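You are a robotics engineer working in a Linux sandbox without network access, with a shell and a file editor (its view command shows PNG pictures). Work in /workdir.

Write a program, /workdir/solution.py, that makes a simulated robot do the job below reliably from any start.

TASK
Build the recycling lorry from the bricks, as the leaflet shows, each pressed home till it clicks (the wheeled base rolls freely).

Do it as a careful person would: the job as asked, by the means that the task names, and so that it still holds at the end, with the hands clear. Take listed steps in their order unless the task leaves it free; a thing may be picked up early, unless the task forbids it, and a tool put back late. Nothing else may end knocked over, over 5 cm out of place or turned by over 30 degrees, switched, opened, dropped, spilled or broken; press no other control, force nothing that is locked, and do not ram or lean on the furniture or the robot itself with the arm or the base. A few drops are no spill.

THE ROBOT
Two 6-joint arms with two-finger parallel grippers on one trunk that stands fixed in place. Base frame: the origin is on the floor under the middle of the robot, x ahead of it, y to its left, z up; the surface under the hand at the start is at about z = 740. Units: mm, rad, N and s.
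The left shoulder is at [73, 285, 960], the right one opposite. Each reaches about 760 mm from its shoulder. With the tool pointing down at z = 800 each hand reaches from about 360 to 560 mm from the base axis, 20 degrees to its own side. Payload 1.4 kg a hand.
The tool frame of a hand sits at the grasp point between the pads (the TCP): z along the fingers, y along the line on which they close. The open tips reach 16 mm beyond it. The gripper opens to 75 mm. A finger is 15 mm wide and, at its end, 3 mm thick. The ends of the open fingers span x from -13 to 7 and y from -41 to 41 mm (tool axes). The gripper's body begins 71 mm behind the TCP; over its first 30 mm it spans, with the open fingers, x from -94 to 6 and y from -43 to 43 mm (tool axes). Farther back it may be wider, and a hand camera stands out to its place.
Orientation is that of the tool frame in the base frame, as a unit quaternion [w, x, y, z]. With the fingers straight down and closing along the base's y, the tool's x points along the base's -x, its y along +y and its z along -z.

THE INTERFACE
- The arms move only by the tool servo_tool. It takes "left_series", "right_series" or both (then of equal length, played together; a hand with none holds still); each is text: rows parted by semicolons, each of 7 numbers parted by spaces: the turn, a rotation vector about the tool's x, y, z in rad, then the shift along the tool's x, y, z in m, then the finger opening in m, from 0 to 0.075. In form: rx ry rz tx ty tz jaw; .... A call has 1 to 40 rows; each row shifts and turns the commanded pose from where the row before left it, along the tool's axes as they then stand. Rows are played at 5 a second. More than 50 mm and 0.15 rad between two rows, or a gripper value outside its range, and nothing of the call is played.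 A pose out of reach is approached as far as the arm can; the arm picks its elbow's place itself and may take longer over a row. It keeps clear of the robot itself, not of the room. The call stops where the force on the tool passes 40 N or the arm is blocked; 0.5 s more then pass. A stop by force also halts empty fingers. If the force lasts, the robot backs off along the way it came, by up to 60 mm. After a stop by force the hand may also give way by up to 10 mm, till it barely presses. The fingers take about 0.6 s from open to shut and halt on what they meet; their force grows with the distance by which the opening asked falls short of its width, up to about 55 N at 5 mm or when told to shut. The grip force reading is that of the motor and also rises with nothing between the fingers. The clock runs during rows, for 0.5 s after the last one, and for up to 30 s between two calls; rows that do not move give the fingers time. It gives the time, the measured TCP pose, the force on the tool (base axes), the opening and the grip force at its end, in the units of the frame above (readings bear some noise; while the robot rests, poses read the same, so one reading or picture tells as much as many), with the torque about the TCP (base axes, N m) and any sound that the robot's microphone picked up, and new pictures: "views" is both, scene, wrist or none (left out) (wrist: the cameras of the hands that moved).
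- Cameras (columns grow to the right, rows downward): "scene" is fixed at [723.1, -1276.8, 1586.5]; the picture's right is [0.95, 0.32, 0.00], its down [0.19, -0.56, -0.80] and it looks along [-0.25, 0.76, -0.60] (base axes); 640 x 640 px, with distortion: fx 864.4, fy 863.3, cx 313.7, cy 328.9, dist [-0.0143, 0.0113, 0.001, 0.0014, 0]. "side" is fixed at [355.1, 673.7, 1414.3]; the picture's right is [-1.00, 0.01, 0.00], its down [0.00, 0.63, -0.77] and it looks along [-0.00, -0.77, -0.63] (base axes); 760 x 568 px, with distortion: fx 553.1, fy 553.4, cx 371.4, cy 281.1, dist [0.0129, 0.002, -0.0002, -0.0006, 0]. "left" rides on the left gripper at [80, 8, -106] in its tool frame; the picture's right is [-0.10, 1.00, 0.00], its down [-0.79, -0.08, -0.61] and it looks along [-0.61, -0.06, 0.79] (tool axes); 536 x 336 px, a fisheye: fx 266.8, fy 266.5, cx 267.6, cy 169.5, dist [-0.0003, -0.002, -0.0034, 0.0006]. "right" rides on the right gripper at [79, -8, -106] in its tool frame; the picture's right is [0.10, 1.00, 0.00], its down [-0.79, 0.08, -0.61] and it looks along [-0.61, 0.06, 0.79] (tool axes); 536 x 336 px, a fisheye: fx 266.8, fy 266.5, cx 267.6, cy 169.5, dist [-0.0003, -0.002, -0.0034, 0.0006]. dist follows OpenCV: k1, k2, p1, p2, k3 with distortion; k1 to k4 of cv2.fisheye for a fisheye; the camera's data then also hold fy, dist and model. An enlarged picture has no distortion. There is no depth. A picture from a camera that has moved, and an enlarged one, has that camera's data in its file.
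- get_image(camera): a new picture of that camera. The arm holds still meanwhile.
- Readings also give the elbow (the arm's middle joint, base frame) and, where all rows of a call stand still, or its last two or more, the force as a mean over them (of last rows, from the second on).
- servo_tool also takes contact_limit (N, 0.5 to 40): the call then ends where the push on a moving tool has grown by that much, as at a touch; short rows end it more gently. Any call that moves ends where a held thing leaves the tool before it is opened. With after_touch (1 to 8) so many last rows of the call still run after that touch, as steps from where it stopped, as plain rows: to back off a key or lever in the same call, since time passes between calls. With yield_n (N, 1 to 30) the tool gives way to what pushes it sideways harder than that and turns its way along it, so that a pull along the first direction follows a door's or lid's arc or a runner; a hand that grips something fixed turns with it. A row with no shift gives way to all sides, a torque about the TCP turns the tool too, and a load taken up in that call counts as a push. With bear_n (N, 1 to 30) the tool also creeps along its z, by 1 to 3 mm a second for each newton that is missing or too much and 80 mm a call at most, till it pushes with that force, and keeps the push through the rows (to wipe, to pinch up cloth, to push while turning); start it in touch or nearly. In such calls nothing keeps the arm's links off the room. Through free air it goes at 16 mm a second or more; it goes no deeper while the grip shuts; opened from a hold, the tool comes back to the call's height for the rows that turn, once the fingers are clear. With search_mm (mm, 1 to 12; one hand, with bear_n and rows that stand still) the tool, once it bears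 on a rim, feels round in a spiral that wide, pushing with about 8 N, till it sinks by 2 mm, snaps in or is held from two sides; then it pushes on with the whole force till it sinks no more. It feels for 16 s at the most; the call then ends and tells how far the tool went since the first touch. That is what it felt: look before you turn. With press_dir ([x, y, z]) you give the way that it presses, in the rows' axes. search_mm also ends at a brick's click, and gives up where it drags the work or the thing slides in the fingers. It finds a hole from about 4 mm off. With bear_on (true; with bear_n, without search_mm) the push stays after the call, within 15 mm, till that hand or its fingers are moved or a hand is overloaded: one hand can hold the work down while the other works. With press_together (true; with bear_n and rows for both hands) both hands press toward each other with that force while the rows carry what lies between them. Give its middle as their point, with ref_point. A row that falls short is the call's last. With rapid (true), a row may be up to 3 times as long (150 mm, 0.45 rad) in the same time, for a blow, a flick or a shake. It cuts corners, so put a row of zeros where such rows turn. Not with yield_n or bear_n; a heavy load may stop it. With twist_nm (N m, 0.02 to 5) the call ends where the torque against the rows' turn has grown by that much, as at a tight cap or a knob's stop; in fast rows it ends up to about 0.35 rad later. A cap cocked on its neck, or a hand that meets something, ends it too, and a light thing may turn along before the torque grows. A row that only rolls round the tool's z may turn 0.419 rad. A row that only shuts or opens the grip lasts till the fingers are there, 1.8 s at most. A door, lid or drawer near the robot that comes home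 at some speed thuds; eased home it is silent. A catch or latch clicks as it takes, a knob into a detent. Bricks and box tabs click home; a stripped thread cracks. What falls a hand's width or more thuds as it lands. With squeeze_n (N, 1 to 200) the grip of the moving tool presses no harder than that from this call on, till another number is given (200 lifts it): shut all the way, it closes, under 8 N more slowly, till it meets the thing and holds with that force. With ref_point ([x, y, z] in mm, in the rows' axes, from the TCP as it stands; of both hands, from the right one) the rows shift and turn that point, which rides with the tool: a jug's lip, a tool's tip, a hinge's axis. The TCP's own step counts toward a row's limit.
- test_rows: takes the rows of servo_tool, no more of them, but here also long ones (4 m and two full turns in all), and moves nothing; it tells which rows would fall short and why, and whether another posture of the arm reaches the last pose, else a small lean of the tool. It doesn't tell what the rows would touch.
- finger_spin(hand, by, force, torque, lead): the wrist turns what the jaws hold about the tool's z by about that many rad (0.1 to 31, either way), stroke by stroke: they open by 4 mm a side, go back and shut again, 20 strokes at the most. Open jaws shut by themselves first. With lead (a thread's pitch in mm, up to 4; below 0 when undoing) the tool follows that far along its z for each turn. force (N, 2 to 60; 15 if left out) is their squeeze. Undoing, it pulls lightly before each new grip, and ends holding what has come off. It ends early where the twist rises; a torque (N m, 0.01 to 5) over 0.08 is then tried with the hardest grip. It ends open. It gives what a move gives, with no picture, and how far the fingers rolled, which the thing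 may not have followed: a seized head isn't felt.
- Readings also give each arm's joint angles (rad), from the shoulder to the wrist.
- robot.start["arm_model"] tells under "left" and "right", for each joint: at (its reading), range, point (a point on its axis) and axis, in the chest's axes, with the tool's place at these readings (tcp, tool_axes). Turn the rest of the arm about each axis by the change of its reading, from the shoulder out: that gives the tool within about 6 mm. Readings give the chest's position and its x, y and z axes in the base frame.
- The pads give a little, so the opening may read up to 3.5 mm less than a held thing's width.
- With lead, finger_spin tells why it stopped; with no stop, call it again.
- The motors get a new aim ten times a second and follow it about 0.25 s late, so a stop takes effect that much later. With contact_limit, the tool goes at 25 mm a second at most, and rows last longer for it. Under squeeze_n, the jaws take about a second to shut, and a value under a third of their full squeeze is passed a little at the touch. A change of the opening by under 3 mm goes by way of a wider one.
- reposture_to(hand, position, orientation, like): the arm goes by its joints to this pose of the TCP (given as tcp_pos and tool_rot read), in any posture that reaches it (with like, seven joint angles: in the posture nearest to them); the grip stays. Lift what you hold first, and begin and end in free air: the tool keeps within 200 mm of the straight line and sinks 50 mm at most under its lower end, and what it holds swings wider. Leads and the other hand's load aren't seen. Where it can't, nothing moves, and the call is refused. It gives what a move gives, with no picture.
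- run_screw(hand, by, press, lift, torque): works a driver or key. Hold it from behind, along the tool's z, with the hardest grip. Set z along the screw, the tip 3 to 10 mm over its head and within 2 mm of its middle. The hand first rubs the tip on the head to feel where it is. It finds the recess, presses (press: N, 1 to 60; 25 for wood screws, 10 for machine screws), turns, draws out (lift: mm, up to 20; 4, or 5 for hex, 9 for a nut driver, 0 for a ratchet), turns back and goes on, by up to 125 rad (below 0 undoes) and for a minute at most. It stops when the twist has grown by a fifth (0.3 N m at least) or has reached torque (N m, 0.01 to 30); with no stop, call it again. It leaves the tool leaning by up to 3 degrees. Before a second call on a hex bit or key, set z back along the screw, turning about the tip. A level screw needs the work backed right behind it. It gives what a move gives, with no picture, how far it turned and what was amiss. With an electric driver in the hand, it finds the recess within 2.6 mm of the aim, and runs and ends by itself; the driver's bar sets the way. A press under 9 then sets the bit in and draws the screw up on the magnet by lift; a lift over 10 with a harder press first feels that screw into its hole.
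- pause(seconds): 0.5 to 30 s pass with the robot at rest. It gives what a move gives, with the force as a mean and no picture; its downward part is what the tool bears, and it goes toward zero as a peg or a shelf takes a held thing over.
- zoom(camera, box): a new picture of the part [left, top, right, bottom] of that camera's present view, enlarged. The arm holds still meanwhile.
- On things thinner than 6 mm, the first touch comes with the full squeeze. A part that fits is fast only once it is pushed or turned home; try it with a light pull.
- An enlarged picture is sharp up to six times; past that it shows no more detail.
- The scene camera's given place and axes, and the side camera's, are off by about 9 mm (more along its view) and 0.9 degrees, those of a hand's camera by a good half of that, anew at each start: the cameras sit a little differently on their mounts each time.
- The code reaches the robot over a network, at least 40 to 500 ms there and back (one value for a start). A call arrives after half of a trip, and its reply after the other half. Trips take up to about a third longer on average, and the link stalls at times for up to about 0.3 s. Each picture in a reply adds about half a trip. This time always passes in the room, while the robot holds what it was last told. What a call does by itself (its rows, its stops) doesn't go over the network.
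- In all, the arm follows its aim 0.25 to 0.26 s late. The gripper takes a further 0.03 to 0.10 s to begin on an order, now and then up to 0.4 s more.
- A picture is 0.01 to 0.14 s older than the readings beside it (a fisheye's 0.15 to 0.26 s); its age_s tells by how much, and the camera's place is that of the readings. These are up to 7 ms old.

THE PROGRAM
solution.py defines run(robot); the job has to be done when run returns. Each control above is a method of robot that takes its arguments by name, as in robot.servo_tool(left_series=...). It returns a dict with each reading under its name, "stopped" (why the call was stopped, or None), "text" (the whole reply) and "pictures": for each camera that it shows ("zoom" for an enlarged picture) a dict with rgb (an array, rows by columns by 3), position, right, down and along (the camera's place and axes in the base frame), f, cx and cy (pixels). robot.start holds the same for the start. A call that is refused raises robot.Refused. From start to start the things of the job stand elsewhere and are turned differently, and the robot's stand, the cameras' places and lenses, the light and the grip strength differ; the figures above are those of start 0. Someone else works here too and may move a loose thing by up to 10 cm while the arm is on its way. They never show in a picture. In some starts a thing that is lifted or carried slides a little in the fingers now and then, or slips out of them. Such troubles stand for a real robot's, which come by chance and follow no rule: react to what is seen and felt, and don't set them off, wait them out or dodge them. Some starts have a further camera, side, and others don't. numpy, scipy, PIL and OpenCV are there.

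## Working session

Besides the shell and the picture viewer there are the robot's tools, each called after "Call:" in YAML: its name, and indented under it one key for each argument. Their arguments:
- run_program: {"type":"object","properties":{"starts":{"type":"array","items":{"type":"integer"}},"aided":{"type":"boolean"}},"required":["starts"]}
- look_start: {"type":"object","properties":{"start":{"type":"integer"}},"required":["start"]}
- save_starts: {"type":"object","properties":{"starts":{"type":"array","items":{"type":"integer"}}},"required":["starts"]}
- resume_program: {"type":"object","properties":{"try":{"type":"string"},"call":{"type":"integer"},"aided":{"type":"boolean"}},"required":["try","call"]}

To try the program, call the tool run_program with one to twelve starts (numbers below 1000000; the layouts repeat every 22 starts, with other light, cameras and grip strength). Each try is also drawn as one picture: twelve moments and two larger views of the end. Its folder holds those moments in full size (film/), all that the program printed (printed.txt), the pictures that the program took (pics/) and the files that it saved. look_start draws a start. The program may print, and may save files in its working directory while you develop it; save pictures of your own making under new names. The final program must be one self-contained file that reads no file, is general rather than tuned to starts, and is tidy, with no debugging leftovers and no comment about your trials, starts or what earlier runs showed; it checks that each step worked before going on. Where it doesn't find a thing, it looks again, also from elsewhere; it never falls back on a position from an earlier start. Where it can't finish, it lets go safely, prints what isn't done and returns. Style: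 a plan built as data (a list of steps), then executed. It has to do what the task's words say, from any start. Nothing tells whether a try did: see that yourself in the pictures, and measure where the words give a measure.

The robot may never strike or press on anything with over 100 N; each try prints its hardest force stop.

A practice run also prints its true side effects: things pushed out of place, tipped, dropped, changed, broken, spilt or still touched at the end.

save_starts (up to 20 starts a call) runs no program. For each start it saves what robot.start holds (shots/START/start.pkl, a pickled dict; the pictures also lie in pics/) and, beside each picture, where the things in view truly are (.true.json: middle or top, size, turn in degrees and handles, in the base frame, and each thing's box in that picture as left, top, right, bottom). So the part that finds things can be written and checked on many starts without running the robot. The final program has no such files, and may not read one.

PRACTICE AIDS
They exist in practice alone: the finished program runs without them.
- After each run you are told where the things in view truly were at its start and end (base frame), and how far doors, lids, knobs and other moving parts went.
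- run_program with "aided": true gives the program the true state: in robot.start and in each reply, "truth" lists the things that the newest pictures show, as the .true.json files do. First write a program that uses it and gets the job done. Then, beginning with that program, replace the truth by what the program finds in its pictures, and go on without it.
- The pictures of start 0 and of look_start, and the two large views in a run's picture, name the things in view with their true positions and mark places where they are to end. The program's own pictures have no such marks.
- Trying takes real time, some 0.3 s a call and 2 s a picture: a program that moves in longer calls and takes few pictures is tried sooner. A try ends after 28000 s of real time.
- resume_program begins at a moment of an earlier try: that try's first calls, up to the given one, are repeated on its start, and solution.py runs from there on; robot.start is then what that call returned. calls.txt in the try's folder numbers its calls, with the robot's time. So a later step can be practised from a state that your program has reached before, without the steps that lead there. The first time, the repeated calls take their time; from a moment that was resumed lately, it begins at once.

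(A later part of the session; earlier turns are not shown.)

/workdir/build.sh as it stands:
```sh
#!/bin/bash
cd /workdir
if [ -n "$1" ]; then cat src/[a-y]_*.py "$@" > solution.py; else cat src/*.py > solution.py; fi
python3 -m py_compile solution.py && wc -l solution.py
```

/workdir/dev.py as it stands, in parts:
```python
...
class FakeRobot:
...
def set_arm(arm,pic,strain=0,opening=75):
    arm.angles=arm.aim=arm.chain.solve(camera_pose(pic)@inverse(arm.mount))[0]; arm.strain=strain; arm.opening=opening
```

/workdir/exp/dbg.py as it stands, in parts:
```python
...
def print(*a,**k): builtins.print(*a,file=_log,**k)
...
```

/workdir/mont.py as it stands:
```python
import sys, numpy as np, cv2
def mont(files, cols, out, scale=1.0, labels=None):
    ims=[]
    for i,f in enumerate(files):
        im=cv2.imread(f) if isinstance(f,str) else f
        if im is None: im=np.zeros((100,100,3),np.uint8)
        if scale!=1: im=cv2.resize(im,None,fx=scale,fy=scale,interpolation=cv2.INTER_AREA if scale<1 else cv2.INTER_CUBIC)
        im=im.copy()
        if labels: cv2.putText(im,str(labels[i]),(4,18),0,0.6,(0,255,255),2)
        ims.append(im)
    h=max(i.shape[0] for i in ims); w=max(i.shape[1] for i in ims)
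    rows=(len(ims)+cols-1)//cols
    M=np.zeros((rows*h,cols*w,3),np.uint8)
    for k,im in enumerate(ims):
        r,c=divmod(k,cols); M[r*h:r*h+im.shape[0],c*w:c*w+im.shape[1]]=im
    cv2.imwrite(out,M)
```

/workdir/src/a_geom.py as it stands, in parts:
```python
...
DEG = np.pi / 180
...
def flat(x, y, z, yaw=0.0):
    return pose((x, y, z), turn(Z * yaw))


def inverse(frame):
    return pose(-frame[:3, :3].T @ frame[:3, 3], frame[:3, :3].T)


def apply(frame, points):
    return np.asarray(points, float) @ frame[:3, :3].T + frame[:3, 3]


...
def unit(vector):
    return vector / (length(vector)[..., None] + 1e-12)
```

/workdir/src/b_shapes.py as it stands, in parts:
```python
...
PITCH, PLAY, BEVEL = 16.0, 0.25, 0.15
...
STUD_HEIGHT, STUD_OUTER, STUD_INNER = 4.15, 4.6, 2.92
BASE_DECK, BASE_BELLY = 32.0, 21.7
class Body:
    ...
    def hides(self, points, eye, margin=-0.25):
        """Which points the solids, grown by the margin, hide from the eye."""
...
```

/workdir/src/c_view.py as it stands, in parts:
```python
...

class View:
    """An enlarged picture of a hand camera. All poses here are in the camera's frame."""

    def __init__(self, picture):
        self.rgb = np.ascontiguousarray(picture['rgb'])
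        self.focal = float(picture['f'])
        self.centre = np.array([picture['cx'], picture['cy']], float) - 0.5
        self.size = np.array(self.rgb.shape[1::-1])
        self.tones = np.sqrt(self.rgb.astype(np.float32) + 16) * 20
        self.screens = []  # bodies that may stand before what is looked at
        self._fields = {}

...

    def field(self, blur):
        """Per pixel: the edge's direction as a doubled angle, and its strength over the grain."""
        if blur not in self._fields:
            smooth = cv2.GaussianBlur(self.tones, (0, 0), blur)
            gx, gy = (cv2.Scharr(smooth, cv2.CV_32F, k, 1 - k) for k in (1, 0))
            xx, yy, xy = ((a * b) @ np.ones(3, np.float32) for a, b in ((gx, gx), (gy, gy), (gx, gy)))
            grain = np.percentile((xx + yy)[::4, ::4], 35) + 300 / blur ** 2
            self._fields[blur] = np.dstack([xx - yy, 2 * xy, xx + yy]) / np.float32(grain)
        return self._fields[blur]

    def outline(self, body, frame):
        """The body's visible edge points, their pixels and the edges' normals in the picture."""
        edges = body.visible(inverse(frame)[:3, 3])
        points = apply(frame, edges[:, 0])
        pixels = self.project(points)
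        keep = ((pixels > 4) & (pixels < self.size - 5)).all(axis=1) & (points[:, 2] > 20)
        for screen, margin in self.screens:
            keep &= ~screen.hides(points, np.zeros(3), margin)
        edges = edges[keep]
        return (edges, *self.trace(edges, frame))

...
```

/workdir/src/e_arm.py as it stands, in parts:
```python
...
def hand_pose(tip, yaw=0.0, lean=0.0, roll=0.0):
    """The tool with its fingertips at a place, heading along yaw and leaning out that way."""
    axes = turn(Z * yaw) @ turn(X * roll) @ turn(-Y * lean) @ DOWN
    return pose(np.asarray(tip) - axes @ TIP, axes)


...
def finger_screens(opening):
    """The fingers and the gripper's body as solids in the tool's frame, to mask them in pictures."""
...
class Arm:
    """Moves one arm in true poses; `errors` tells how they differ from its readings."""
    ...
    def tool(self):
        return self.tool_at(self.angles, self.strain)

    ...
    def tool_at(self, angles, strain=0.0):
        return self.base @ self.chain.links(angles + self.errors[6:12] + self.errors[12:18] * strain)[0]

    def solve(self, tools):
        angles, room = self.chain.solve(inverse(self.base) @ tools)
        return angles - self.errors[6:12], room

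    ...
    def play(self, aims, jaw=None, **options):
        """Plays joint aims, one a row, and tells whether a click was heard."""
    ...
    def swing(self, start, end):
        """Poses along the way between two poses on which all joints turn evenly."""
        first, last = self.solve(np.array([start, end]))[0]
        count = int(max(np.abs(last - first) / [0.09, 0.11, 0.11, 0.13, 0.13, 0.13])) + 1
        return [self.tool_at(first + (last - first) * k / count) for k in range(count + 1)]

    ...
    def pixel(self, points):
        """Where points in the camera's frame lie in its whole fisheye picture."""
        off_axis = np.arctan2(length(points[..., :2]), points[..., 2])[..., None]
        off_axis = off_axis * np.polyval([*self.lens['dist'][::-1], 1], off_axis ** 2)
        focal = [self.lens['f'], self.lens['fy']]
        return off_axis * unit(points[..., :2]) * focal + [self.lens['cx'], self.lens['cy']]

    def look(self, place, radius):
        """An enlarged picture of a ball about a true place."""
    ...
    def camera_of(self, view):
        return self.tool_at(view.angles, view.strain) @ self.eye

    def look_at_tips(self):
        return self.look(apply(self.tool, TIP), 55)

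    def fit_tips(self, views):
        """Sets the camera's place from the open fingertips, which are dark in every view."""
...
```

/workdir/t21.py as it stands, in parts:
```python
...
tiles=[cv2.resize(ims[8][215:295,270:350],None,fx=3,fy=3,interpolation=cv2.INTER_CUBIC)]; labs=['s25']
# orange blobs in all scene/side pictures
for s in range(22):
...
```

View /workdir/v/a.png

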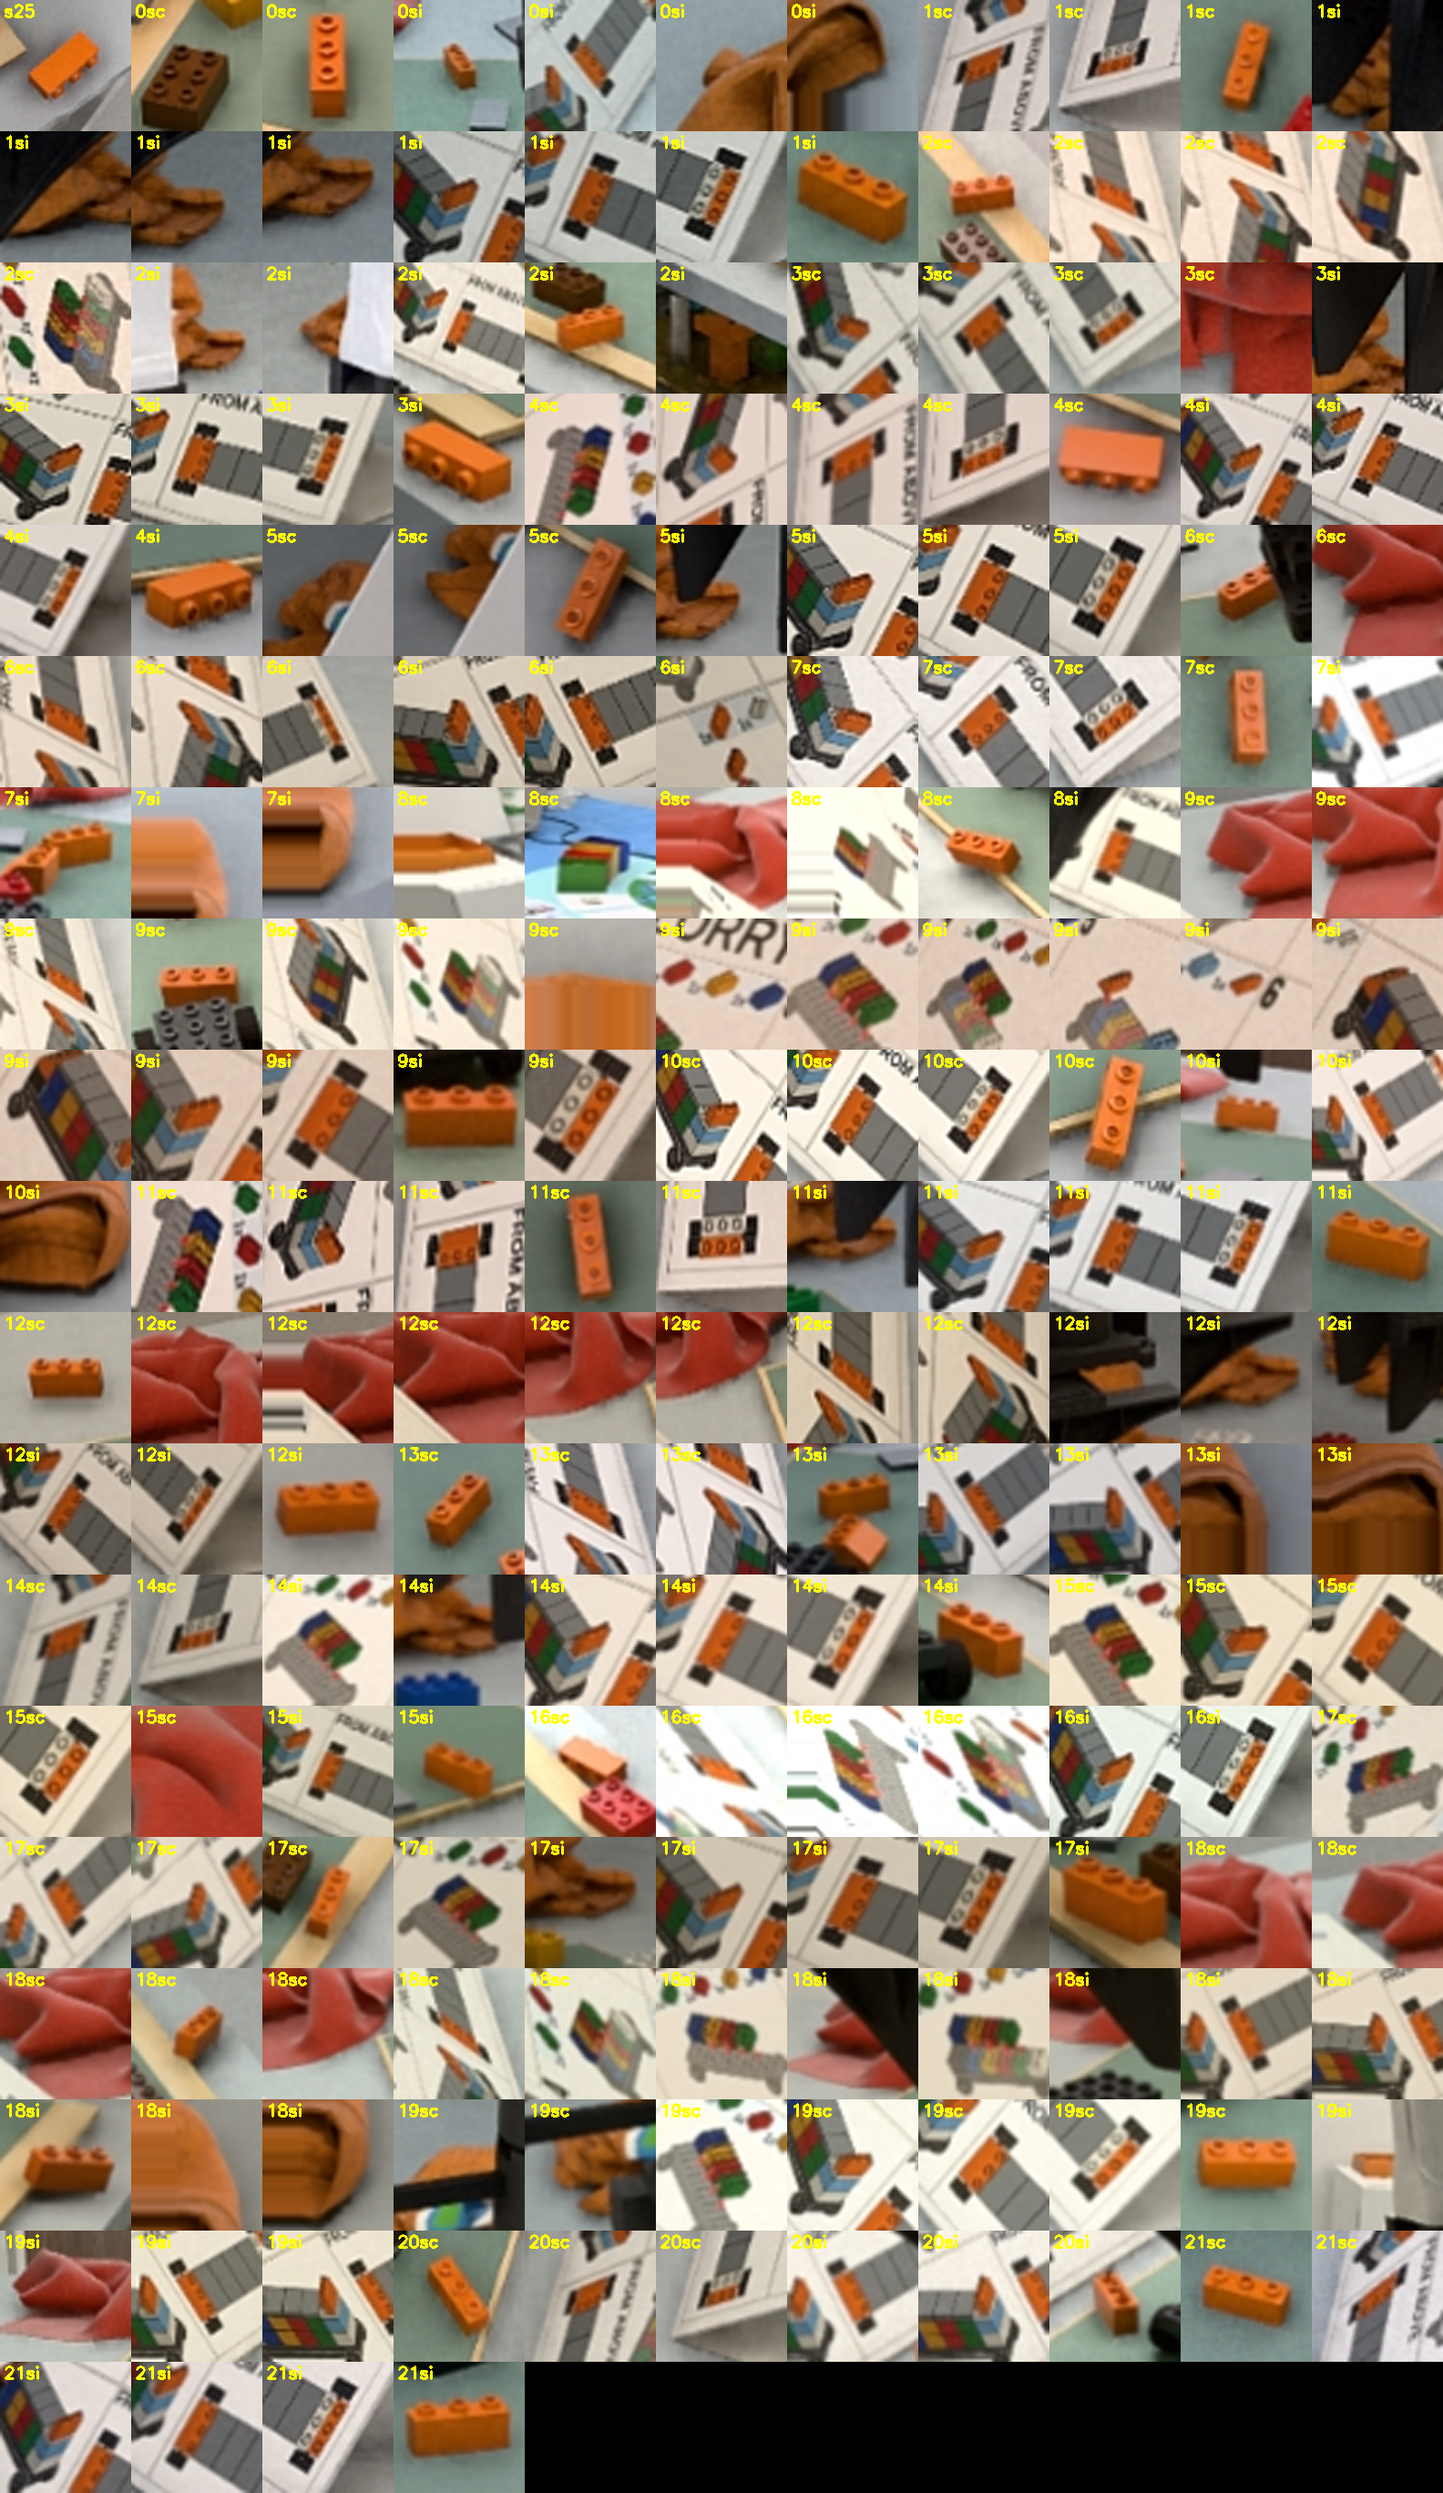

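```bash
cd /workdir && cat > src/f_spot.py <<'EOF'


# ------------------------------------------------------------------ spotting things in a whole picture

TABLE, BOARD = 740.0, 749.0  # the heights of the two surfaces
AREA = np.array([[120, -820], [760, 520]])  # the part of the room in which things are sought


class Overview:
    """A hand camera's whole picture, redrawn from above at one pixel a millimetre."""

    def __init__(self, arm):
        self.arm, self.angles, self.strain, self.opening = arm, arm.angles, arm.strain, arm.opening
        self.rgb = arm.robot.get_image(camera=arm.side)['pictures'][arm.side]['rgb']

    def from_above(self, low, high, level):
        """The picture on a level between two corners (rows run along y), and where it is valid."""
        arm, cells = self.arm, (np.subtract(high, low) // 4).astype(int)
        camera = arm.camera_of(self)
        xs, ys = np.meshgrid(*(low[k] + 1.5 + 4 * np.arange(cells[k]) for k in (0, 1)))
        points = np.c_[xs.ravel(), ys.ravel(), np.full(xs.size, level)]
        seen = apply(inverse(camera), points)
        pixels = arm.pixel(seen)
        valid = ((pixels > 2) & (pixels < np.array(self.rgb.shape[1::-1]) - 3)).all(axis=1)
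        valid &= (unit(seen)[:, 2] > 0.48) & (unit(camera[:3, 3] - points)[:, 2] > 0.5)
        valid &= ~finger_screens(self.opening).hides(apply(arm.eye, seen), arm.eye[:3, 3], 2.0)
        size = tuple(cells * 4)
        pixels = cv2.resize(pixels.reshape(*xs.shape, 2).astype(np.float32), size)
        valid = cv2.resize(valid.reshape(xs.shape).astype(np.float32), size) > 0.5
        return cv2.remap(self.rgb, pixels, None, cv2.INTER_CUBIC), valid

    def hints(self, middle, radius):
        """Places that look like a part or like the base: strength, kind, place and yaw."""
        level = BOARD + 13
        eye = self.arm.camera_of(self)[:3, 3]
        low, high = np.clip([middle[:2] - radius, middle[:2] + radius], *AREA).round()
        if (high - low).min() < 80:
            return []
        rgb, valid = self.from_above(low, high, level)
        field = edge_field(rgb, 1.0, valid)
        field = field[..., :2] / (field[..., 2:] + 40) * valid[..., None]
        offsets = np.mgrid[-7:8, -7:8][::-1]
        spokes = offsets[0] + 1j * offsets[1]
        ring = np.exp(-0.5 * (abs(spokes) - 4.0) ** 2 / 1.2) * np.exp(2j * np.angle(spokes))
        ring /= abs(ring).sum()
        studs = cv2.filter2D(field[..., 0], -1, ring.real) + cv2.filter2D(field[..., 1], -1, ring.imag)
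        studs = cv2.dilate(studs, np.ones((3, 3)))
        maps = np.dstack([cv2.GaussianBlur(field, (0, 0), 0.8), studs])[::2, ::2]
        deck = (eye[2] - level) / (eye[2] - BOARD - BASE_DECK - STUD_HEIGHT)
        found = []
        for kind, scores, yaws in match_outlines(np.ascontiguousarray(maps), deck):
            peaks = (scores == cv2.dilate(scores, np.ones((17, 17)))) & (scores > 0.2)
            for row, column in np.argwhere(peaks):
                place = np.r_[low + [2 * column, 2 * row], level]
                if kind == 'base':
                    place = eye + (place - eye) / deck
                found.append((scores[row, column], kind, place, yaws[row, column]))
        return sorted(found, key=lambda hint: -hint[0])


def match_outlines(maps, deck):
    """For small parts and for the base: the best match at each cell (2 mm) and its yaw."""
    height, width = maps.shape[:2]
    best = {kind: np.zeros((2, height, width), np.float32) for kind in ('part', 'base')}

    def at(image, dx, dy):
        return np.roll(image, (-round(dy / 2), -round(dx / 2)), axis=(0, 1))

    for yaw in np.arange(30) * np.pi / 30:
        cosine, sine = np.cos(yaw), np.sin(yaw)
        spin = np.array([[cosine, sine], [-sine, cosine]])
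        size = np.ceil(abs(spin) @ [width, height]).astype(int)
        warp = np.c_[spin, size / 2 - spin @ [width / 2, height / 2]]
        turned = cv2.warpAffine(maps, warp, tuple(size))
        across = turned[..., 0] * np.float32(np.cos(2 * yaw)) + turned[..., 1] * np.float32(np.sin(2 * yaw))
        long = np.sqrt(np.maximum(cv2.blur(across, (1, 21)), 0))
        studs = turned[..., 2]
        row = studs + at(studs, 0, PITCH) + at(studs, 0, -PITCH)
        scores = []
        for half, pattern in ((16, (at(row, 8, 0) + at(row, -8, 0)) / 6), (8.6, row / 4)):
            short = np.sqrt(np.maximum(cv2.blur(-across, (int(half) - 1, 1)), 0))
            sides = (at(long, half, 0) + at(long, -half, 0)) * (at(short, 0, 24) + at(short, 0, -24))
            scores.append(sides / 4 + pattern)
        row = studs + at(studs, 0, PITCH * deck) + at(studs, 0, -PITCH * deck)
        lattice = sum(at(row, (k - 5.5) * PITCH * deck, 0) for k in range(12)) / 36
        for kind, score in (('part', np.maximum(*scores)), ('base', lattice)):
            score = cv2.warpAffine(score, warp, (width, height), flags=cv2.INTER_LINEAR | cv2.WARP_INVERSE_MAP)
            better = score > best[kind][0]
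            best[kind][0][better], best[kind][1][better] = score[better], yaw
    return [(kind, *found) for kind, found in best.items()]
EOF
python3 - <<'EOF'
import re
s=open('/workdir/src/c_view.py').read()
old=s[s.index('    def field(self, blur):'):s.index('    def outline(self')]
s=s.replace(old,'''    def field(self, blur):
        if blur not in self._fields:
            self._fields[blur] = edge_field(self.rgb, blur)
        return self._fields[blur]

''')
s=s.replace("        self.tones = np.sqrt(self.rgb.astype(np.float32) + 16) * 20\n","")
s=s.replace('''class View:''','''def edge_field(rgb, blur, valid=None):
    """Per pixel: the edge's direction as a doubled angle, and its strength over the grain."""
    smooth = cv2.GaussianBlur(np.sqrt(rgb.astype(np.float32) + 16) * 20, (0, 0), blur)
    gx, gy = (cv2.Scharr(smooth, cv2.CV_32F, k, 1 - k) for k in (1, 0))
    xx, yy, xy = ((a * b) @ np.ones(3, np.float32) for a, b in ((gx, gx), (gy, gy), (gx, gy)))
    sample = (xx + yy)[::4, ::4]
    if valid is not None and valid[::4, ::4].any():
        sample = sample[valid[::4, ::4]]
    grain = np.percentile(sample, 35) + 300 / blur ** 2
    return np.dstack([xx - yy, 2 * xy, xx + yy]) / np.float32(grain)


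class View:''')
open('/workdir/src/c_view.py','w').write(s)
EOF
cat > t22.py <<'EOF'
from dev import *
cv2.setNumThreads(1)
st,out=pickle.load(open(f'runs/018_start{sys.argv[1]}/survey.pkl','rb'))
arms={s:Arm(FakeRobot(st),s) for s in ('left','right')}
for o in out:
    if 'sight' in o: arms[o['side']].sight=o['sight']
out=[o for o in out if 'pic' in o]; ims=[]
for k in map(int,sys.argv[2:]):
    o=out[k]; arm=arms[o['side']]; set_arm(arm,o['pic'],o['strain'],o['opening'])
    ov=Overview.__new__(Overview); ov.arm,ov.angles,ov.strain,ov.opening,ov.rgb=arm,arm.angles,arm.strain,arm.opening,o['pic']['rgb']
    mid=arm.tool[:3,3]; t=time.time(); hs=ov.hints(mid,380); print(time.time()-t)
    low,high=np.clip([mid[:2]-380,mid[:2]+380],*AREA).round(); rgb,valid=ov.from_above(low,high,762); im=(rgb[...,::-1]*np.where(valid,1,.5)[...,None]).astype(np.uint8).copy()
    for s,kind,p,yaw in hs:
        if s<.25: continue
        c=p[:2]-low; h=(16,24) if kind=='part' else (96,24)
        pts=apply(flat(*c,0,yaw),[(a*h[0],b*h[1],0) for a,b in ((1,1),(1,-1),(-1,-1),(-1,1))])[:,:2]
        cv2.polylines(im,[pts.round().astype(np.int32)],True,(0,255,255) if kind=='part' else (255,0,255),1); cv2.putText(im,f'{s*100:.0f}',tuple(int(v) for v in c+[15,-15]),0,.45,(0,0,255),1)
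    ims.append(im)
mont(ims,3,'v/a.png',.8)
EOF
python3 t22.py 25 2 3 8 9 10 13
```

```text
0.3536374568939209
0.5000689029693604
0.3840043544769287
0.441392183303833
0.4599785804748535
0.40633201599121094
```

View /workdir/v/a.png

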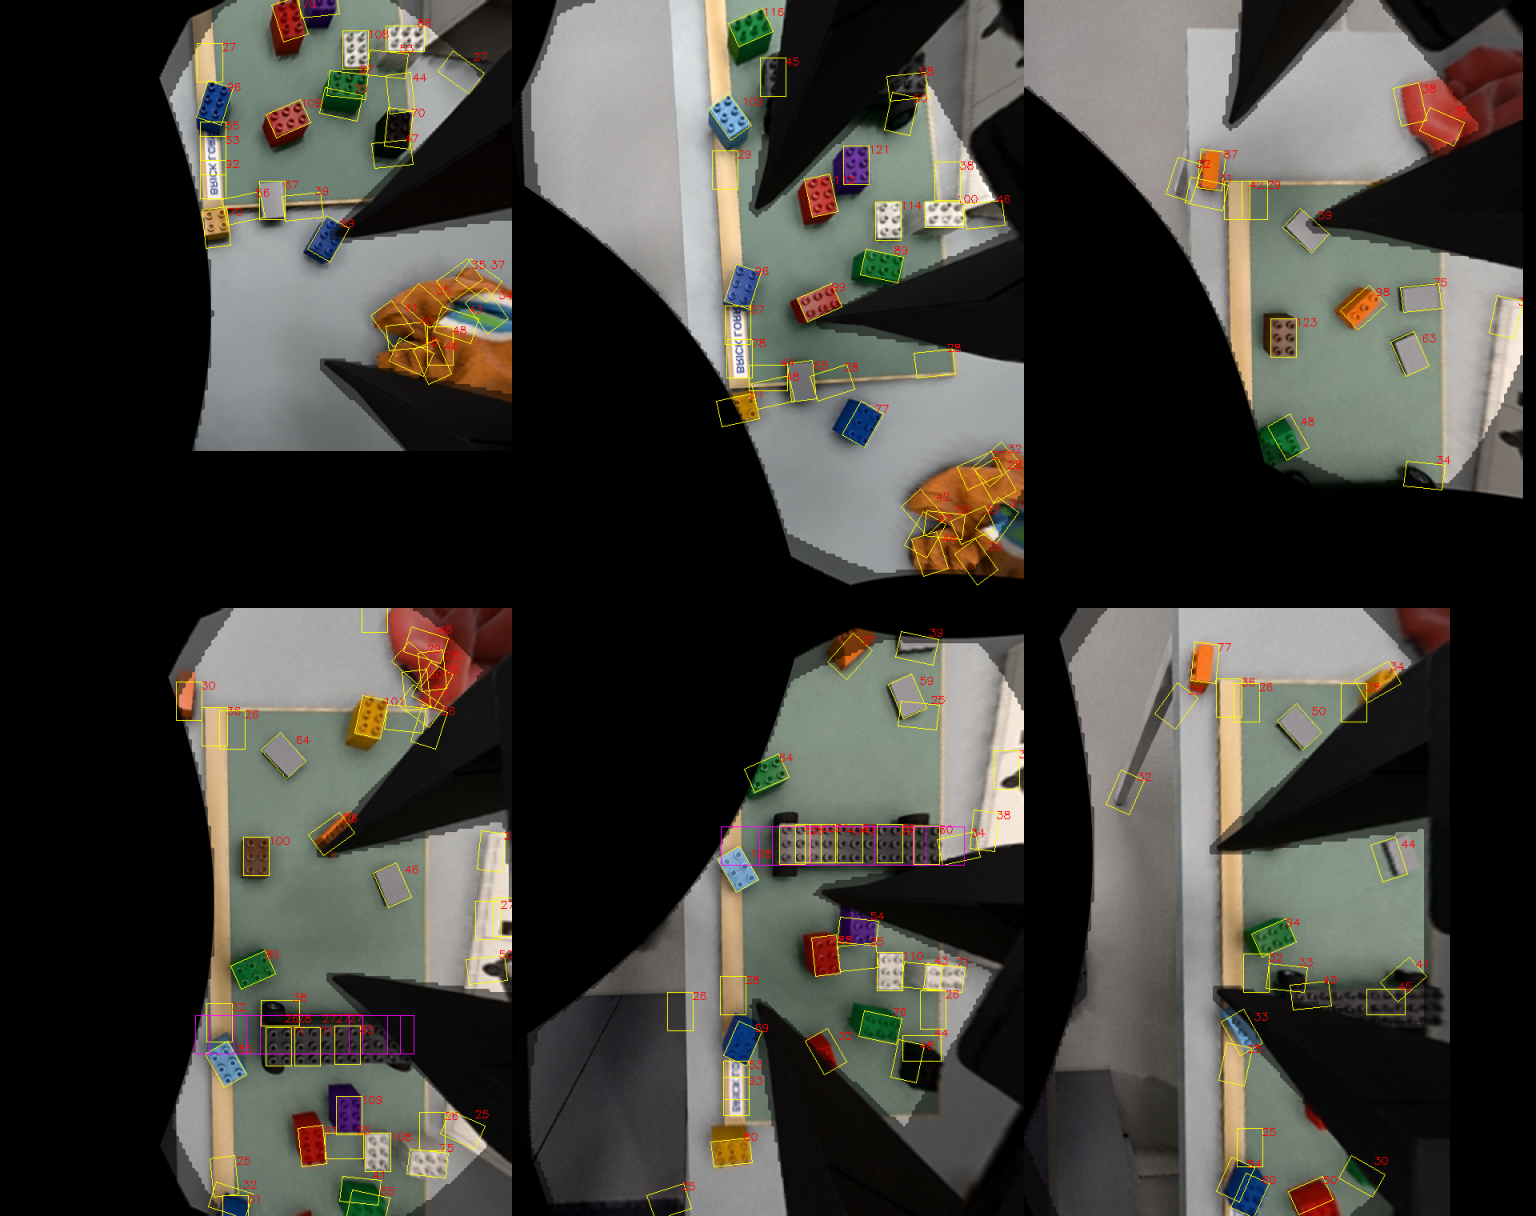

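```bash
cd /workdir && cat > exp/e13.py <<'EOF'
SURVEY={'right':[(440,-150,900,10,10),(450,-330,900,-15,10),(410,-520,900,-10,10),(290,-620,900,-25,0),(270,-400,900,20,0),(290,-160,900,-10,0)],
        'left':[(440,290,900,-10,10),(440,130,900,10,10),(380,-10,900,-20,15),(290,90,900,-15,0),(280,290,900,10,0)]}
@guarded
def run(robot):
    arms={s:Arm(robot,s) for s in ('left','right')}; out=[]
    def goto(arm,T):
        try: arm.play(arm.solve(np.array(arm.swing(arm.tool_at(arm.aim),T)))[0].tolist()+[arm.solve(T)[0]])
        except Trouble as e: print(arm.side,T[:3,3],e)
    park={'left':hand_pose([290,340,960],.2),'right':hand_pose([240,-480,960],-.7)}
    for s in park: goto(arms[s],park[s])
    for s,poses in SURVEY.items():
        arm=arms[s]; vs=[]
        for x,y,z,yaw,lean in poses:
            goto(arm,hand_pose([x,y,z],yaw*DEG,lean*DEG)); vs.append(arm.look_at_tips())
            if len(vs)>1: s0=arm.sight.copy(); print(s,len(vs),arm.fit_tips(vs),arm.sight); sight=arm.sight; arm.sight=s0
            ov=Overview(arm); hs=ov.hints(arm.tool[:3,3],380); base=[h for h in hs if h[1]=='base'][:1]; zs=[]
            for h in base+[h for h in hs if h[1]=='part' and h[0]>.42][:16]:
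                v=arm.look(h[2],125 if h[1]=='base' else 48)
                zs.append(dict(hint=h,jpg=cv2.imencode('.webp',v.rgb,[cv2.IMWRITE_WEBP_QUALITY,98])[1],f=v.focal,cx=v.centre[0]+.5,cy=v.centre[1]+.5,angles=v.angles))
            out.append(dict(side=s,rgb=ov.rgb,angles=arm.angles,strain=arm.strain,opening=arm.opening,zooms=zs))
        out.append(dict(side=s,sight=sight)); goto(arm,park[s])
    pickle.dump((robot.start,out),open('survey.pkl','wb'))
EOF
./build.sh exp/dbg.py exp/e13.py; python3 -c "
import cv2,numpy as np; print(len(cv2.imencode('.webp',np.zeros((50,50,3),np.uint8))[1]))"
```

```text
764 solution.py
40
```

Call:
run_program:
  starts: [0,1,3,4,7,16]
  aided: true

```text
start 0: the program ran to its end; ended at 64 s after 211 calls; force stops 0; side effects: none; picture: runs/019_start0/film.png
truly, at the start (base frame, mm): dark grey wheeled base middle [448.0, -276.0, 767.0], turned -108.0 degrees; blue two-by-three brick middle [333.0, 296.0, 752.0], turned 35.0 degrees; yellow two-by-three brick middle [294.0, -305.0, 761.0], turned -124.0 degrees; red two-by-three brick middle [349.0, -89.0, 761.0], turned 79.0 degrees; green two-by-three brick middle [356.0, 92.0, 761.0], turned -116.0 degrees; black two-by-three brick middle [289.0, 175.0, 761.0], turned 54.0 degrees; white two-by-three brick middle [508.0, -99.0, 761.0], turned 15.0 degrees; blue two-by-three brick middle [513.0, 25.0, 761.0], turned 54.0 degrees; yellow two-by-three brick middle [297.0, 21.0, 761.0], turned -91.0 degrees; red two-by-three brick middle [406.0, 23.0, 761.0], turned 96.0 degrees; green two-by-three brick middle [465.0, 102.0, 761.0], turned -166.0 degrees; orange two-by-three sloped brick middle [293.0, -656.0, 752.0], turned 120.0 degrees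; light blue two-by-three brick middle [250.0, -151.0, 760.0], turned -80.0 degrees; grey two-by-three building tile middle [383.0, -663.0, 743.0], turned -58.0 degrees; grey two-by-three building tile middle [406.0, -485.0, 752.0], turned 87.0 degrees; grey two-by-three building tile middle [220.0, -564.0, 748.0], turned 108.0 degrees
truly, at the end (base frame, mm): dark grey wheeled base middle [448.0, -276.0, 767.0], turned -108.0 degrees; blue two-by-three brick middle [333.0, 296.0, 752.0], turned 35.0 degrees; yellow two-by-three brick middle [294.0, -305.0, 761.0], turned -124.0 degrees; red two-by-three brick middle [349.0, -89.0, 761.0], turned 79.0 degrees; green two-by-three brick middle [356.0, 92.0, 761.0], turned -116.0 degrees; black two-by-three brick middle [289.0, 175.0, 761.0], turned 54.0 degrees; white two-by-three brick middle [508.0, -99.0, 761.0], turned 15.0 degrees; blue two-by-three brick middle [513.0, 25.0, 761.0], turned 54.0 degrees; yellow two-by-three brick middle [297.0, 21.0, 761.0], turned -91.0 degrees; red two-by-three brick middle [406.0, 23.0, 761.0], turned 96.0 degrees; green two-by-three brick middle [465.0, 102.0, 761.0], turned -166.0 degrees; orange two-by-three sloped brick middle [293.0, -656.0, 752.0], turned 120.0 degrees; light blue two-by-three brick middle [250.0, -151.0, 760.0], turned -80.0 degrees; grey two-by-three building tile middle [383.0, -663.0, 743.0], turned -58.0 degrees; grey two-by-three building tile middle [406.0, -485.0, 752.0], turned 87.0 degrees; grey two-by-three building tile middle [220.0, -564.0, 748.0], turned 108.0 degrees

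start 1: the program ran to its end; ended at 64 s after 190 calls; force stops 0; side effects: none; picture: runs/019_start1/film.png
truly, at the start (base frame, mm): dark grey wheeled base middle [389.0, -266.0, 763.0], turned -100.0 degrees; blue two-by-three brick middle [590.0, 25.0, 761.0], turned 77.0 degrees; yellow two-by-three brick middle [631.0, -379.0, 761.0], turned -52.0 degrees; red two-by-three brick middle [598.0, -479.0, 761.0], turned -99.0 degrees; green two-by-three brick middle [615.0, 136.0, 761.0], turned 8.0 degrees; black two-by-three brick middle [495.0, 253.0, 752.0], turned 101.0 degrees; white two-by-three brick middle [671.0, -41.0, 761.0], turned -126.0 degrees; blue two-by-three brick middle [377.0, 263.0, 752.0], turned -157.0 degrees; yellow two-by-three brick middle [492.0, 95.0, 761.0], turned -12.0 degrees; red two-by-three brick middle [544.0, -154.0, 761.0], turned 137.0 degrees; green two-by-three brick middle [375.0, -80.0, 758.0], turned -20.0 degrees; orange two-by-three sloped brick middle [465.0, -613.0, 757.0], turned 24.0 degrees; light blue two-by-three brick middle [522.0, 170.0, 761.0], turned -144.0 degrees; grey two-by-three building tile middle [404.0, -585.0, 752.0], turned 2.0 degrees; grey two-by-three building tile middle [603.0, -609.0, 749.0], turned -38.0 degrees; grey two-by-three building tile middle [449.0, -535.0, 752.0], turned 4.0 degrees
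truly, at the end (base frame, mm): dark grey wheeled base middle [389.0, -266.0, 763.0], turned -100.0 degrees; blue two-by-three brick middle [590.0, 25.0, 761.0], turned 77.0 degrees; yellow two-by-three brick middle [631.0, -379.0, 761.0], turned -52.0 degrees; red two-by-three brick middle [598.0, -479.0, 761.0], turned -99.0 degrees; green two-by-three brick middle [615.0, 136.0, 761.0], turned 8.0 degrees; black two-by-three brick middle [495.0, 253.0, 752.0], turned 101.0 degrees; white two-by-three brick middle [671.0, -41.0, 761.0], turned -126.0 degrees; blue two-by-three brick middle [377.0, 263.0, 752.0], turned -157.0 degrees; yellow two-by-three brick middle [492.0, 95.0, 761.0], turned -12.0 degrees; red two-by-three brick middle [544.0, -154.0, 761.0], turned 137.0 degrees; green two-by-three brick middle [375.0, -80.0, 758.0], turned -20.0 degrees; orange two-by-three sloped brick middle [465.0, -613.0, 757.0], turned 24.0 degrees; light blue two-by-three brick middle [522.0, 170.0, 761.0], turned -144.0 degrees; grey two-by-three building tile middle [404.0, -585.0, 752.0], turned 2.0 degrees; grey two-by-three building tile middle [603.0, -609.0, 749.0], turned -38.0 degrees; grey two-by-three building tile middle [449.0, -535.0, 752.0], turned 4.0 degrees

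start 3: the program ran to its end; ended at 68 s after 198 calls; force stops 0; side effects: none; picture: runs/019_start3/film.png
truly, at the start (base frame, mm): dark grey wheeled base middle [545.0, -173.0, 767.0], turned 1.0 degrees; blue two-by-three brick middle [406.0, 72.0, 760.0], turned 112.0 degrees; yellow two-by-three brick middle [590.0, -570.0, 761.0], turned 104.0 degrees; red two-by-three brick middle [511.0, -36.0, 761.0], turned 83.0 degrees; green two-by-three brick middle [581.0, 56.0, 761.0], turned -168.0 degrees; black two-by-three brick middle [642.0, 117.0, 761.0], turned 100.0 degrees; white two-by-three brick middle [663.0, -4.0, 761.0], turned 3.0 degrees; blue two-by-three brick middle [546.0, 252.0, 752.0], turned -56.0 degrees; yellow two-by-three brick middle [392.0, 223.0, 752.0], turned 174.0 degrees; red two-by-three brick middle [499.0, 98.0, 761.0], turned 162.0 degrees; green two-by-three brick middle [439.0, -261.0, 761.0], turned -22.0 degrees; orange two-by-three sloped brick middle [554.0, -429.0, 761.0], turned 48.0 degrees; light blue two-by-three brick middle [404.0, -146.0, 760.0], turned -119.0 degrees; grey two-by-three building tile middle [486.0, -533.0, 752.0], turned -134.0 degrees; grey two-by-three building tile middle [641.0, -440.0, 752.0], turned -5.0 degrees; grey two-by-three building tile middle [628.0, -365.0, 752.0], turned -111.0 degrees
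truly, at the end (base frame, mm): dark grey wheeled base middle [545.0, -173.0, 767.0], turned 1.0 degrees; blue two-by-three brick middle [406.0, 72.0, 760.0], turned 112.0 degrees; yellow two-by-three brick middle [590.0, -570.0, 761.0], turned 104.0 degrees; red two-by-three brick middle [511.0, -36.0, 761.0], turned 83.0 degrees; green two-by-three brick middle [581.0, 56.0, 761.0], turned -168.0 degrees; black two-by-three brick middle [642.0, 117.0, 761.0], turned 100.0 degrees; white two-by-three brick middle [663.0, -4.0, 761.0], turned 3.0 degrees; blue two-by-three brick middle [546.0, 252.0, 752.0], turned -56.0 degrees; yellow two-by-three brick middle [392.0, 223.0, 752.0], turned 174.0 degrees; red two-by-three brick middle [499.0, 98.0, 761.0], turned 162.0 degrees; green two-by-three brick middle [439.0, -261.0, 761.0], turned -22.0 degrees; orange two-by-three sloped brick middle [554.0, -429.0, 761.0], turned 48.0 degrees; light blue two-by-three brick middle [404.0, -146.0, 760.0], turned -119.0 degrees; grey two-by-three building tile middle [486.0, -533.0, 752.0], turned -134.0 degrees; grey two-by-three building tile middle [641.0, -440.0, 752.0], turned -5.0 degrees; grey two-by-three building tile middle [628.0, -365.0, 752.0], turned -111.0 degrees

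start 4: the program ran to its end; ended at 71 s after 187 calls; force stops 0; side effects: none; picture: runs/019_start4/film.png
truly, at the start (base frame, mm): dark grey wheeled base middle [441.0, -200.0, 767.0], turned 94.0 degrees; blue two-by-three brick middle [249.0, -247.0, 760.0], turned -162.0 degrees; yellow two-by-three brick middle [428.0, -378.0, 761.0], turned 50.0 degrees; red two-by-three brick middle [288.0, -157.0, 761.0], turned 117.0 degrees; green two-by-three brick middle [498.0, 223.0, 761.0], turned -126.0 degrees; black two-by-three brick middle [493.0, 303.0, 752.0], turned -178.0 degrees; white two-by-three brick middle [284.0, 292.0, 752.0], turned 126.0 degrees; blue two-by-three brick middle [474.0, 23.0, 761.0], turned 118.0 degrees; yellow two-by-three brick middle [332.0, 121.0, 761.0], turned 32.0 degrees; red two-by-three brick middle [220.0, 86.0, 756.0], turned -90.0 degrees; green two-by-three brick middle [518.0, -41.0, 761.0], turned -173.0 degrees; orange two-by-three sloped brick middle [216.0, -64.0, 756.0], turned 77.0 degrees; light blue two-by-three brick middle [305.0, -1.0, 761.0], turned -161.0 degrees; grey two-by-three building tile middle [254.0, -465.0, 752.0], turned 44.0 degrees; grey two-by-three building tile middle [216.0, -574.0, 743.0], turned 39.0 degrees; grey two-by-three building tile middle [295.0, -591.0, 743.0], turned 28.0 degrees
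truly, at the end (base frame, mm): dark grey wheeled base middle [441.0, -200.0, 767.0], turned 94.0 degrees; blue two-by-three brick middle [249.0, -247.0, 760.0], turned -162.0 degrees; yellow two-by-three brick middle [428.0, -378.0, 761.0], turned 50.0 degrees; red two-by-three brick middle [288.0, -157.0, 761.0], turned 117.0 degrees; green two-by-three brick middle [498.0, 223.0, 761.0], turned -126.0 degrees; black two-by-three brick middle [493.0, 303.0, 752.0], turned -178.0 degrees; white two-by-three brick middle [284.0, 292.0, 752.0], turned 126.0 degrees; blue two-by-three brick middle [474.0, 23.0, 761.0], turned 118.0 degrees; yellow two-by-three brick middle [332.0, 121.0, 761.0], turned 32.0 degrees; red two-by-three brick middle [220.0, 86.0, 756.0], turned -90.0 degrees; green two-by-three brick middle [518.0, -41.0, 761.0], turned -173.0 degrees; orange two-by-three sloped brick middle [216.0, -64.0, 756.0], turned 77.0 degrees; light blue two-by-three brick middle [305.0, -1.0, 761.0], turned -161.0 degrees; grey two-by-three building tile middle [254.0, -465.0, 752.0], turned 44.0 degrees; grey two-by-three building tile middle [216.0, -574.0, 743.0], turned 39.0 degrees; grey two-by-three building tile middle [295.0, -591.0, 743.0], turned 28.0 degrees

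start 7: the program ran to its end; ended at 93 s after 185 calls; force stops 0; side effects: none; picture: runs/019_start7/film.png
truly, at the start (base frame, mm): dark grey wheeled base middle [563.0, -118.0, 767.0], turned -165.0 degrees; blue two-by-three brick middle [443.0, 223.0, 761.0], turned -102.0 degrees; yellow two-by-three brick middle [414.0, -138.0, 761.0], turned 120.0 degrees; red two-by-three brick middle [551.0, -233.0, 761.0], turned 37.0 degrees; green two-by-three brick middle [423.0, -44.0, 761.0], turned -6.0 degrees; black two-by-three brick middle [658.0, 252.0, 761.0], turned -58.0 degrees; white two-by-three brick middle [417.0, 380.0, 752.0], turned -34.0 degrees; blue two-by-three brick middle [646.0, 183.0, 761.0], turned -42.0 degrees; yellow two-by-three brick middle [645.0, 106.0, 761.0], turned -41.0 degrees; red two-by-three brick middle [560.0, 160.0, 761.0], turned -109.0 degrees; green two-by-three brick middle [365.0, -207.0, 756.0], turned 5.0 degrees; orange two-by-three sloped brick middle [564.0, -308.0, 761.0], turned 15.0 degrees; light blue two-by-three brick middle [368.0, 189.0, 757.0], turned -27.0 degrees; grey two-by-three building tile middle [626.0, -392.0, 752.0], turned 112.0 degrees; grey two-by-three building tile middle [387.0, -430.0, 751.0], turned 172.0 degrees; grey two-by-three building tile middle [390.0, -501.0, 751.0], turned 32.0 degrees
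truly, at the end (base frame, mm): dark grey wheeled base middle [563.0, -118.0, 767.0], turned -165.0 degrees; blue two-by-three brick middle [443.0, 223.0, 761.0], turned -102.0 degrees; yellow two-by-three brick middle [414.0, -138.0, 761.0], turned 120.0 degrees; red two-by-three brick middle [551.0, -233.0, 761.0], turned 37.0 degrees; green two-by-three brick middle [423.0, -44.0, 761.0], turned -6.0 degrees; black two-by-three brick middle [658.0, 252.0, 761.0], turned -58.0 degrees; white two-by-three brick middle [417.0, 380.0, 752.0], turned -34.0 degrees; blue two-by-three brick middle [646.0, 183.0, 761.0], turned -42.0 degrees; yellow two-by-three brick middle [645.0, 106.0, 761.0], turned -41.0 degrees; red two-by-three brick middle [560.0, 160.0, 761.0], turned -109.0 degrees; green two-by-three brick middle [365.0, -207.0, 756.0], turned 5.0 degrees; orange two-by-three sloped brick middle [564.0, -308.0, 761.0], turned 15.0 degrees; light blue two-by-three brick middle [368.0, 189.0, 757.0], turned -27.0 degrees; grey two-by-three building tile middle [626.0, -392.0, 752.0], turned 112.0 degrees; grey two-by-three building tile middle [387.0, -430.0, 751.0], turned 172.0 degrees; grey two-by-three building tile middle [390.0, -501.0, 751.0], turned 32.0 degrees

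start 16: the program ran to its end; ended at 148 s after 205 calls; force stops 0; side effects: none; picture: runs/019_start16/film.png
truly, at the start (base frame, mm): dark grey wheeled base middle [530.0, -207.0, 767.0], turned 87.0 degrees; blue two-by-three brick middle [303.0, -195.0, 760.0], turned -136.0 degrees; yellow two-by-three brick middle [487.0, -462.0, 761.0], turned -171.0 degrees; red two-by-three brick middle [289.0, -390.0, 760.0], turned -85.0 degrees; green two-by-three brick middle [521.0, 148.0, 761.0], turned 128.0 degrees; black two-by-three brick middle [548.0, 37.0, 761.0], turned 38.0 degrees; white two-by-three brick middle [280.0, 281.0, 752.0], turned -180.0 degrees; blue two-by-three brick middle [558.0, -27.0, 761.0], turned -90.0 degrees; yellow two-by-three brick middle [345.0, 205.0, 761.0], turned -41.0 degrees; red two-by-three brick middle [301.0, 10.0, 760.0], turned 51.0 degrees; green two-by-three brick middle [379.0, -77.0, 761.0], turned -77.0 degrees; orange two-by-three sloped brick middle [361.0, -487.0, 761.0], turned 2.0 degrees; light blue two-by-three brick middle [392.0, 57.0, 761.0], turned -136.0 degrees; grey two-by-three building tile middle [497.0, -605.0, 743.0], turned -137.0 degrees; grey two-by-three building tile middle [438.0, -219.0, 752.0], turned 35.0 degrees; grey two-by-three building tile middle [478.0, -345.0, 752.0], turned 108.0 degrees
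truly, at the end (base frame, mm): dark grey wheeled base middle [530.0, -207.0, 767.0], turned 87.0 degrees; blue two-by-three brick middle [303.0, -195.0, 760.0], turned -136.0 degrees; yellow two-by-three brick middle [487.0, -462.0, 761.0], turned -171.0 degrees; red two-by-three brick middle [289.0, -390.0, 760.0], turned -85.0 degrees; green two-by-three brick middle [521.0, 148.0, 761.0], turned 128.0 degrees; black two-by-three brick middle [548.0, 37.0, 761.0], turned 38.0 degrees; white two-by-three brick middle [280.0, 281.0, 752.0], turned -180.0 degrees; blue two-by-three brick middle [558.0, -27.0, 761.0], turned -90.0 degrees; yellow two-by-three brick middle [345.0, 205.0, 761.0], turned -41.0 degrees; red two-by-three brick middle [301.0, 10.0, 760.0], turned 51.0 degrees; green two-by-three brick middle [379.0, -77.0, 761.0], turned -77.0 degrees; orange two-by-three sloped brick middle [361.0, -487.0, 761.0], turned 2.0 degrees; light blue two-by-three brick middle [392.0, 57.0, 761.0], turned -136.0 degrees; grey two-by-three building tile middle [497.0, -605.0, 743.0], turned -137.0 degrees; grey two-by-three building tile middle [438.0, -219.0, 752.0], turned 35.0 degrees; grey two-by-three building tile middle [478.0, -345.0, 752.0], turned 108.0 degrees
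```

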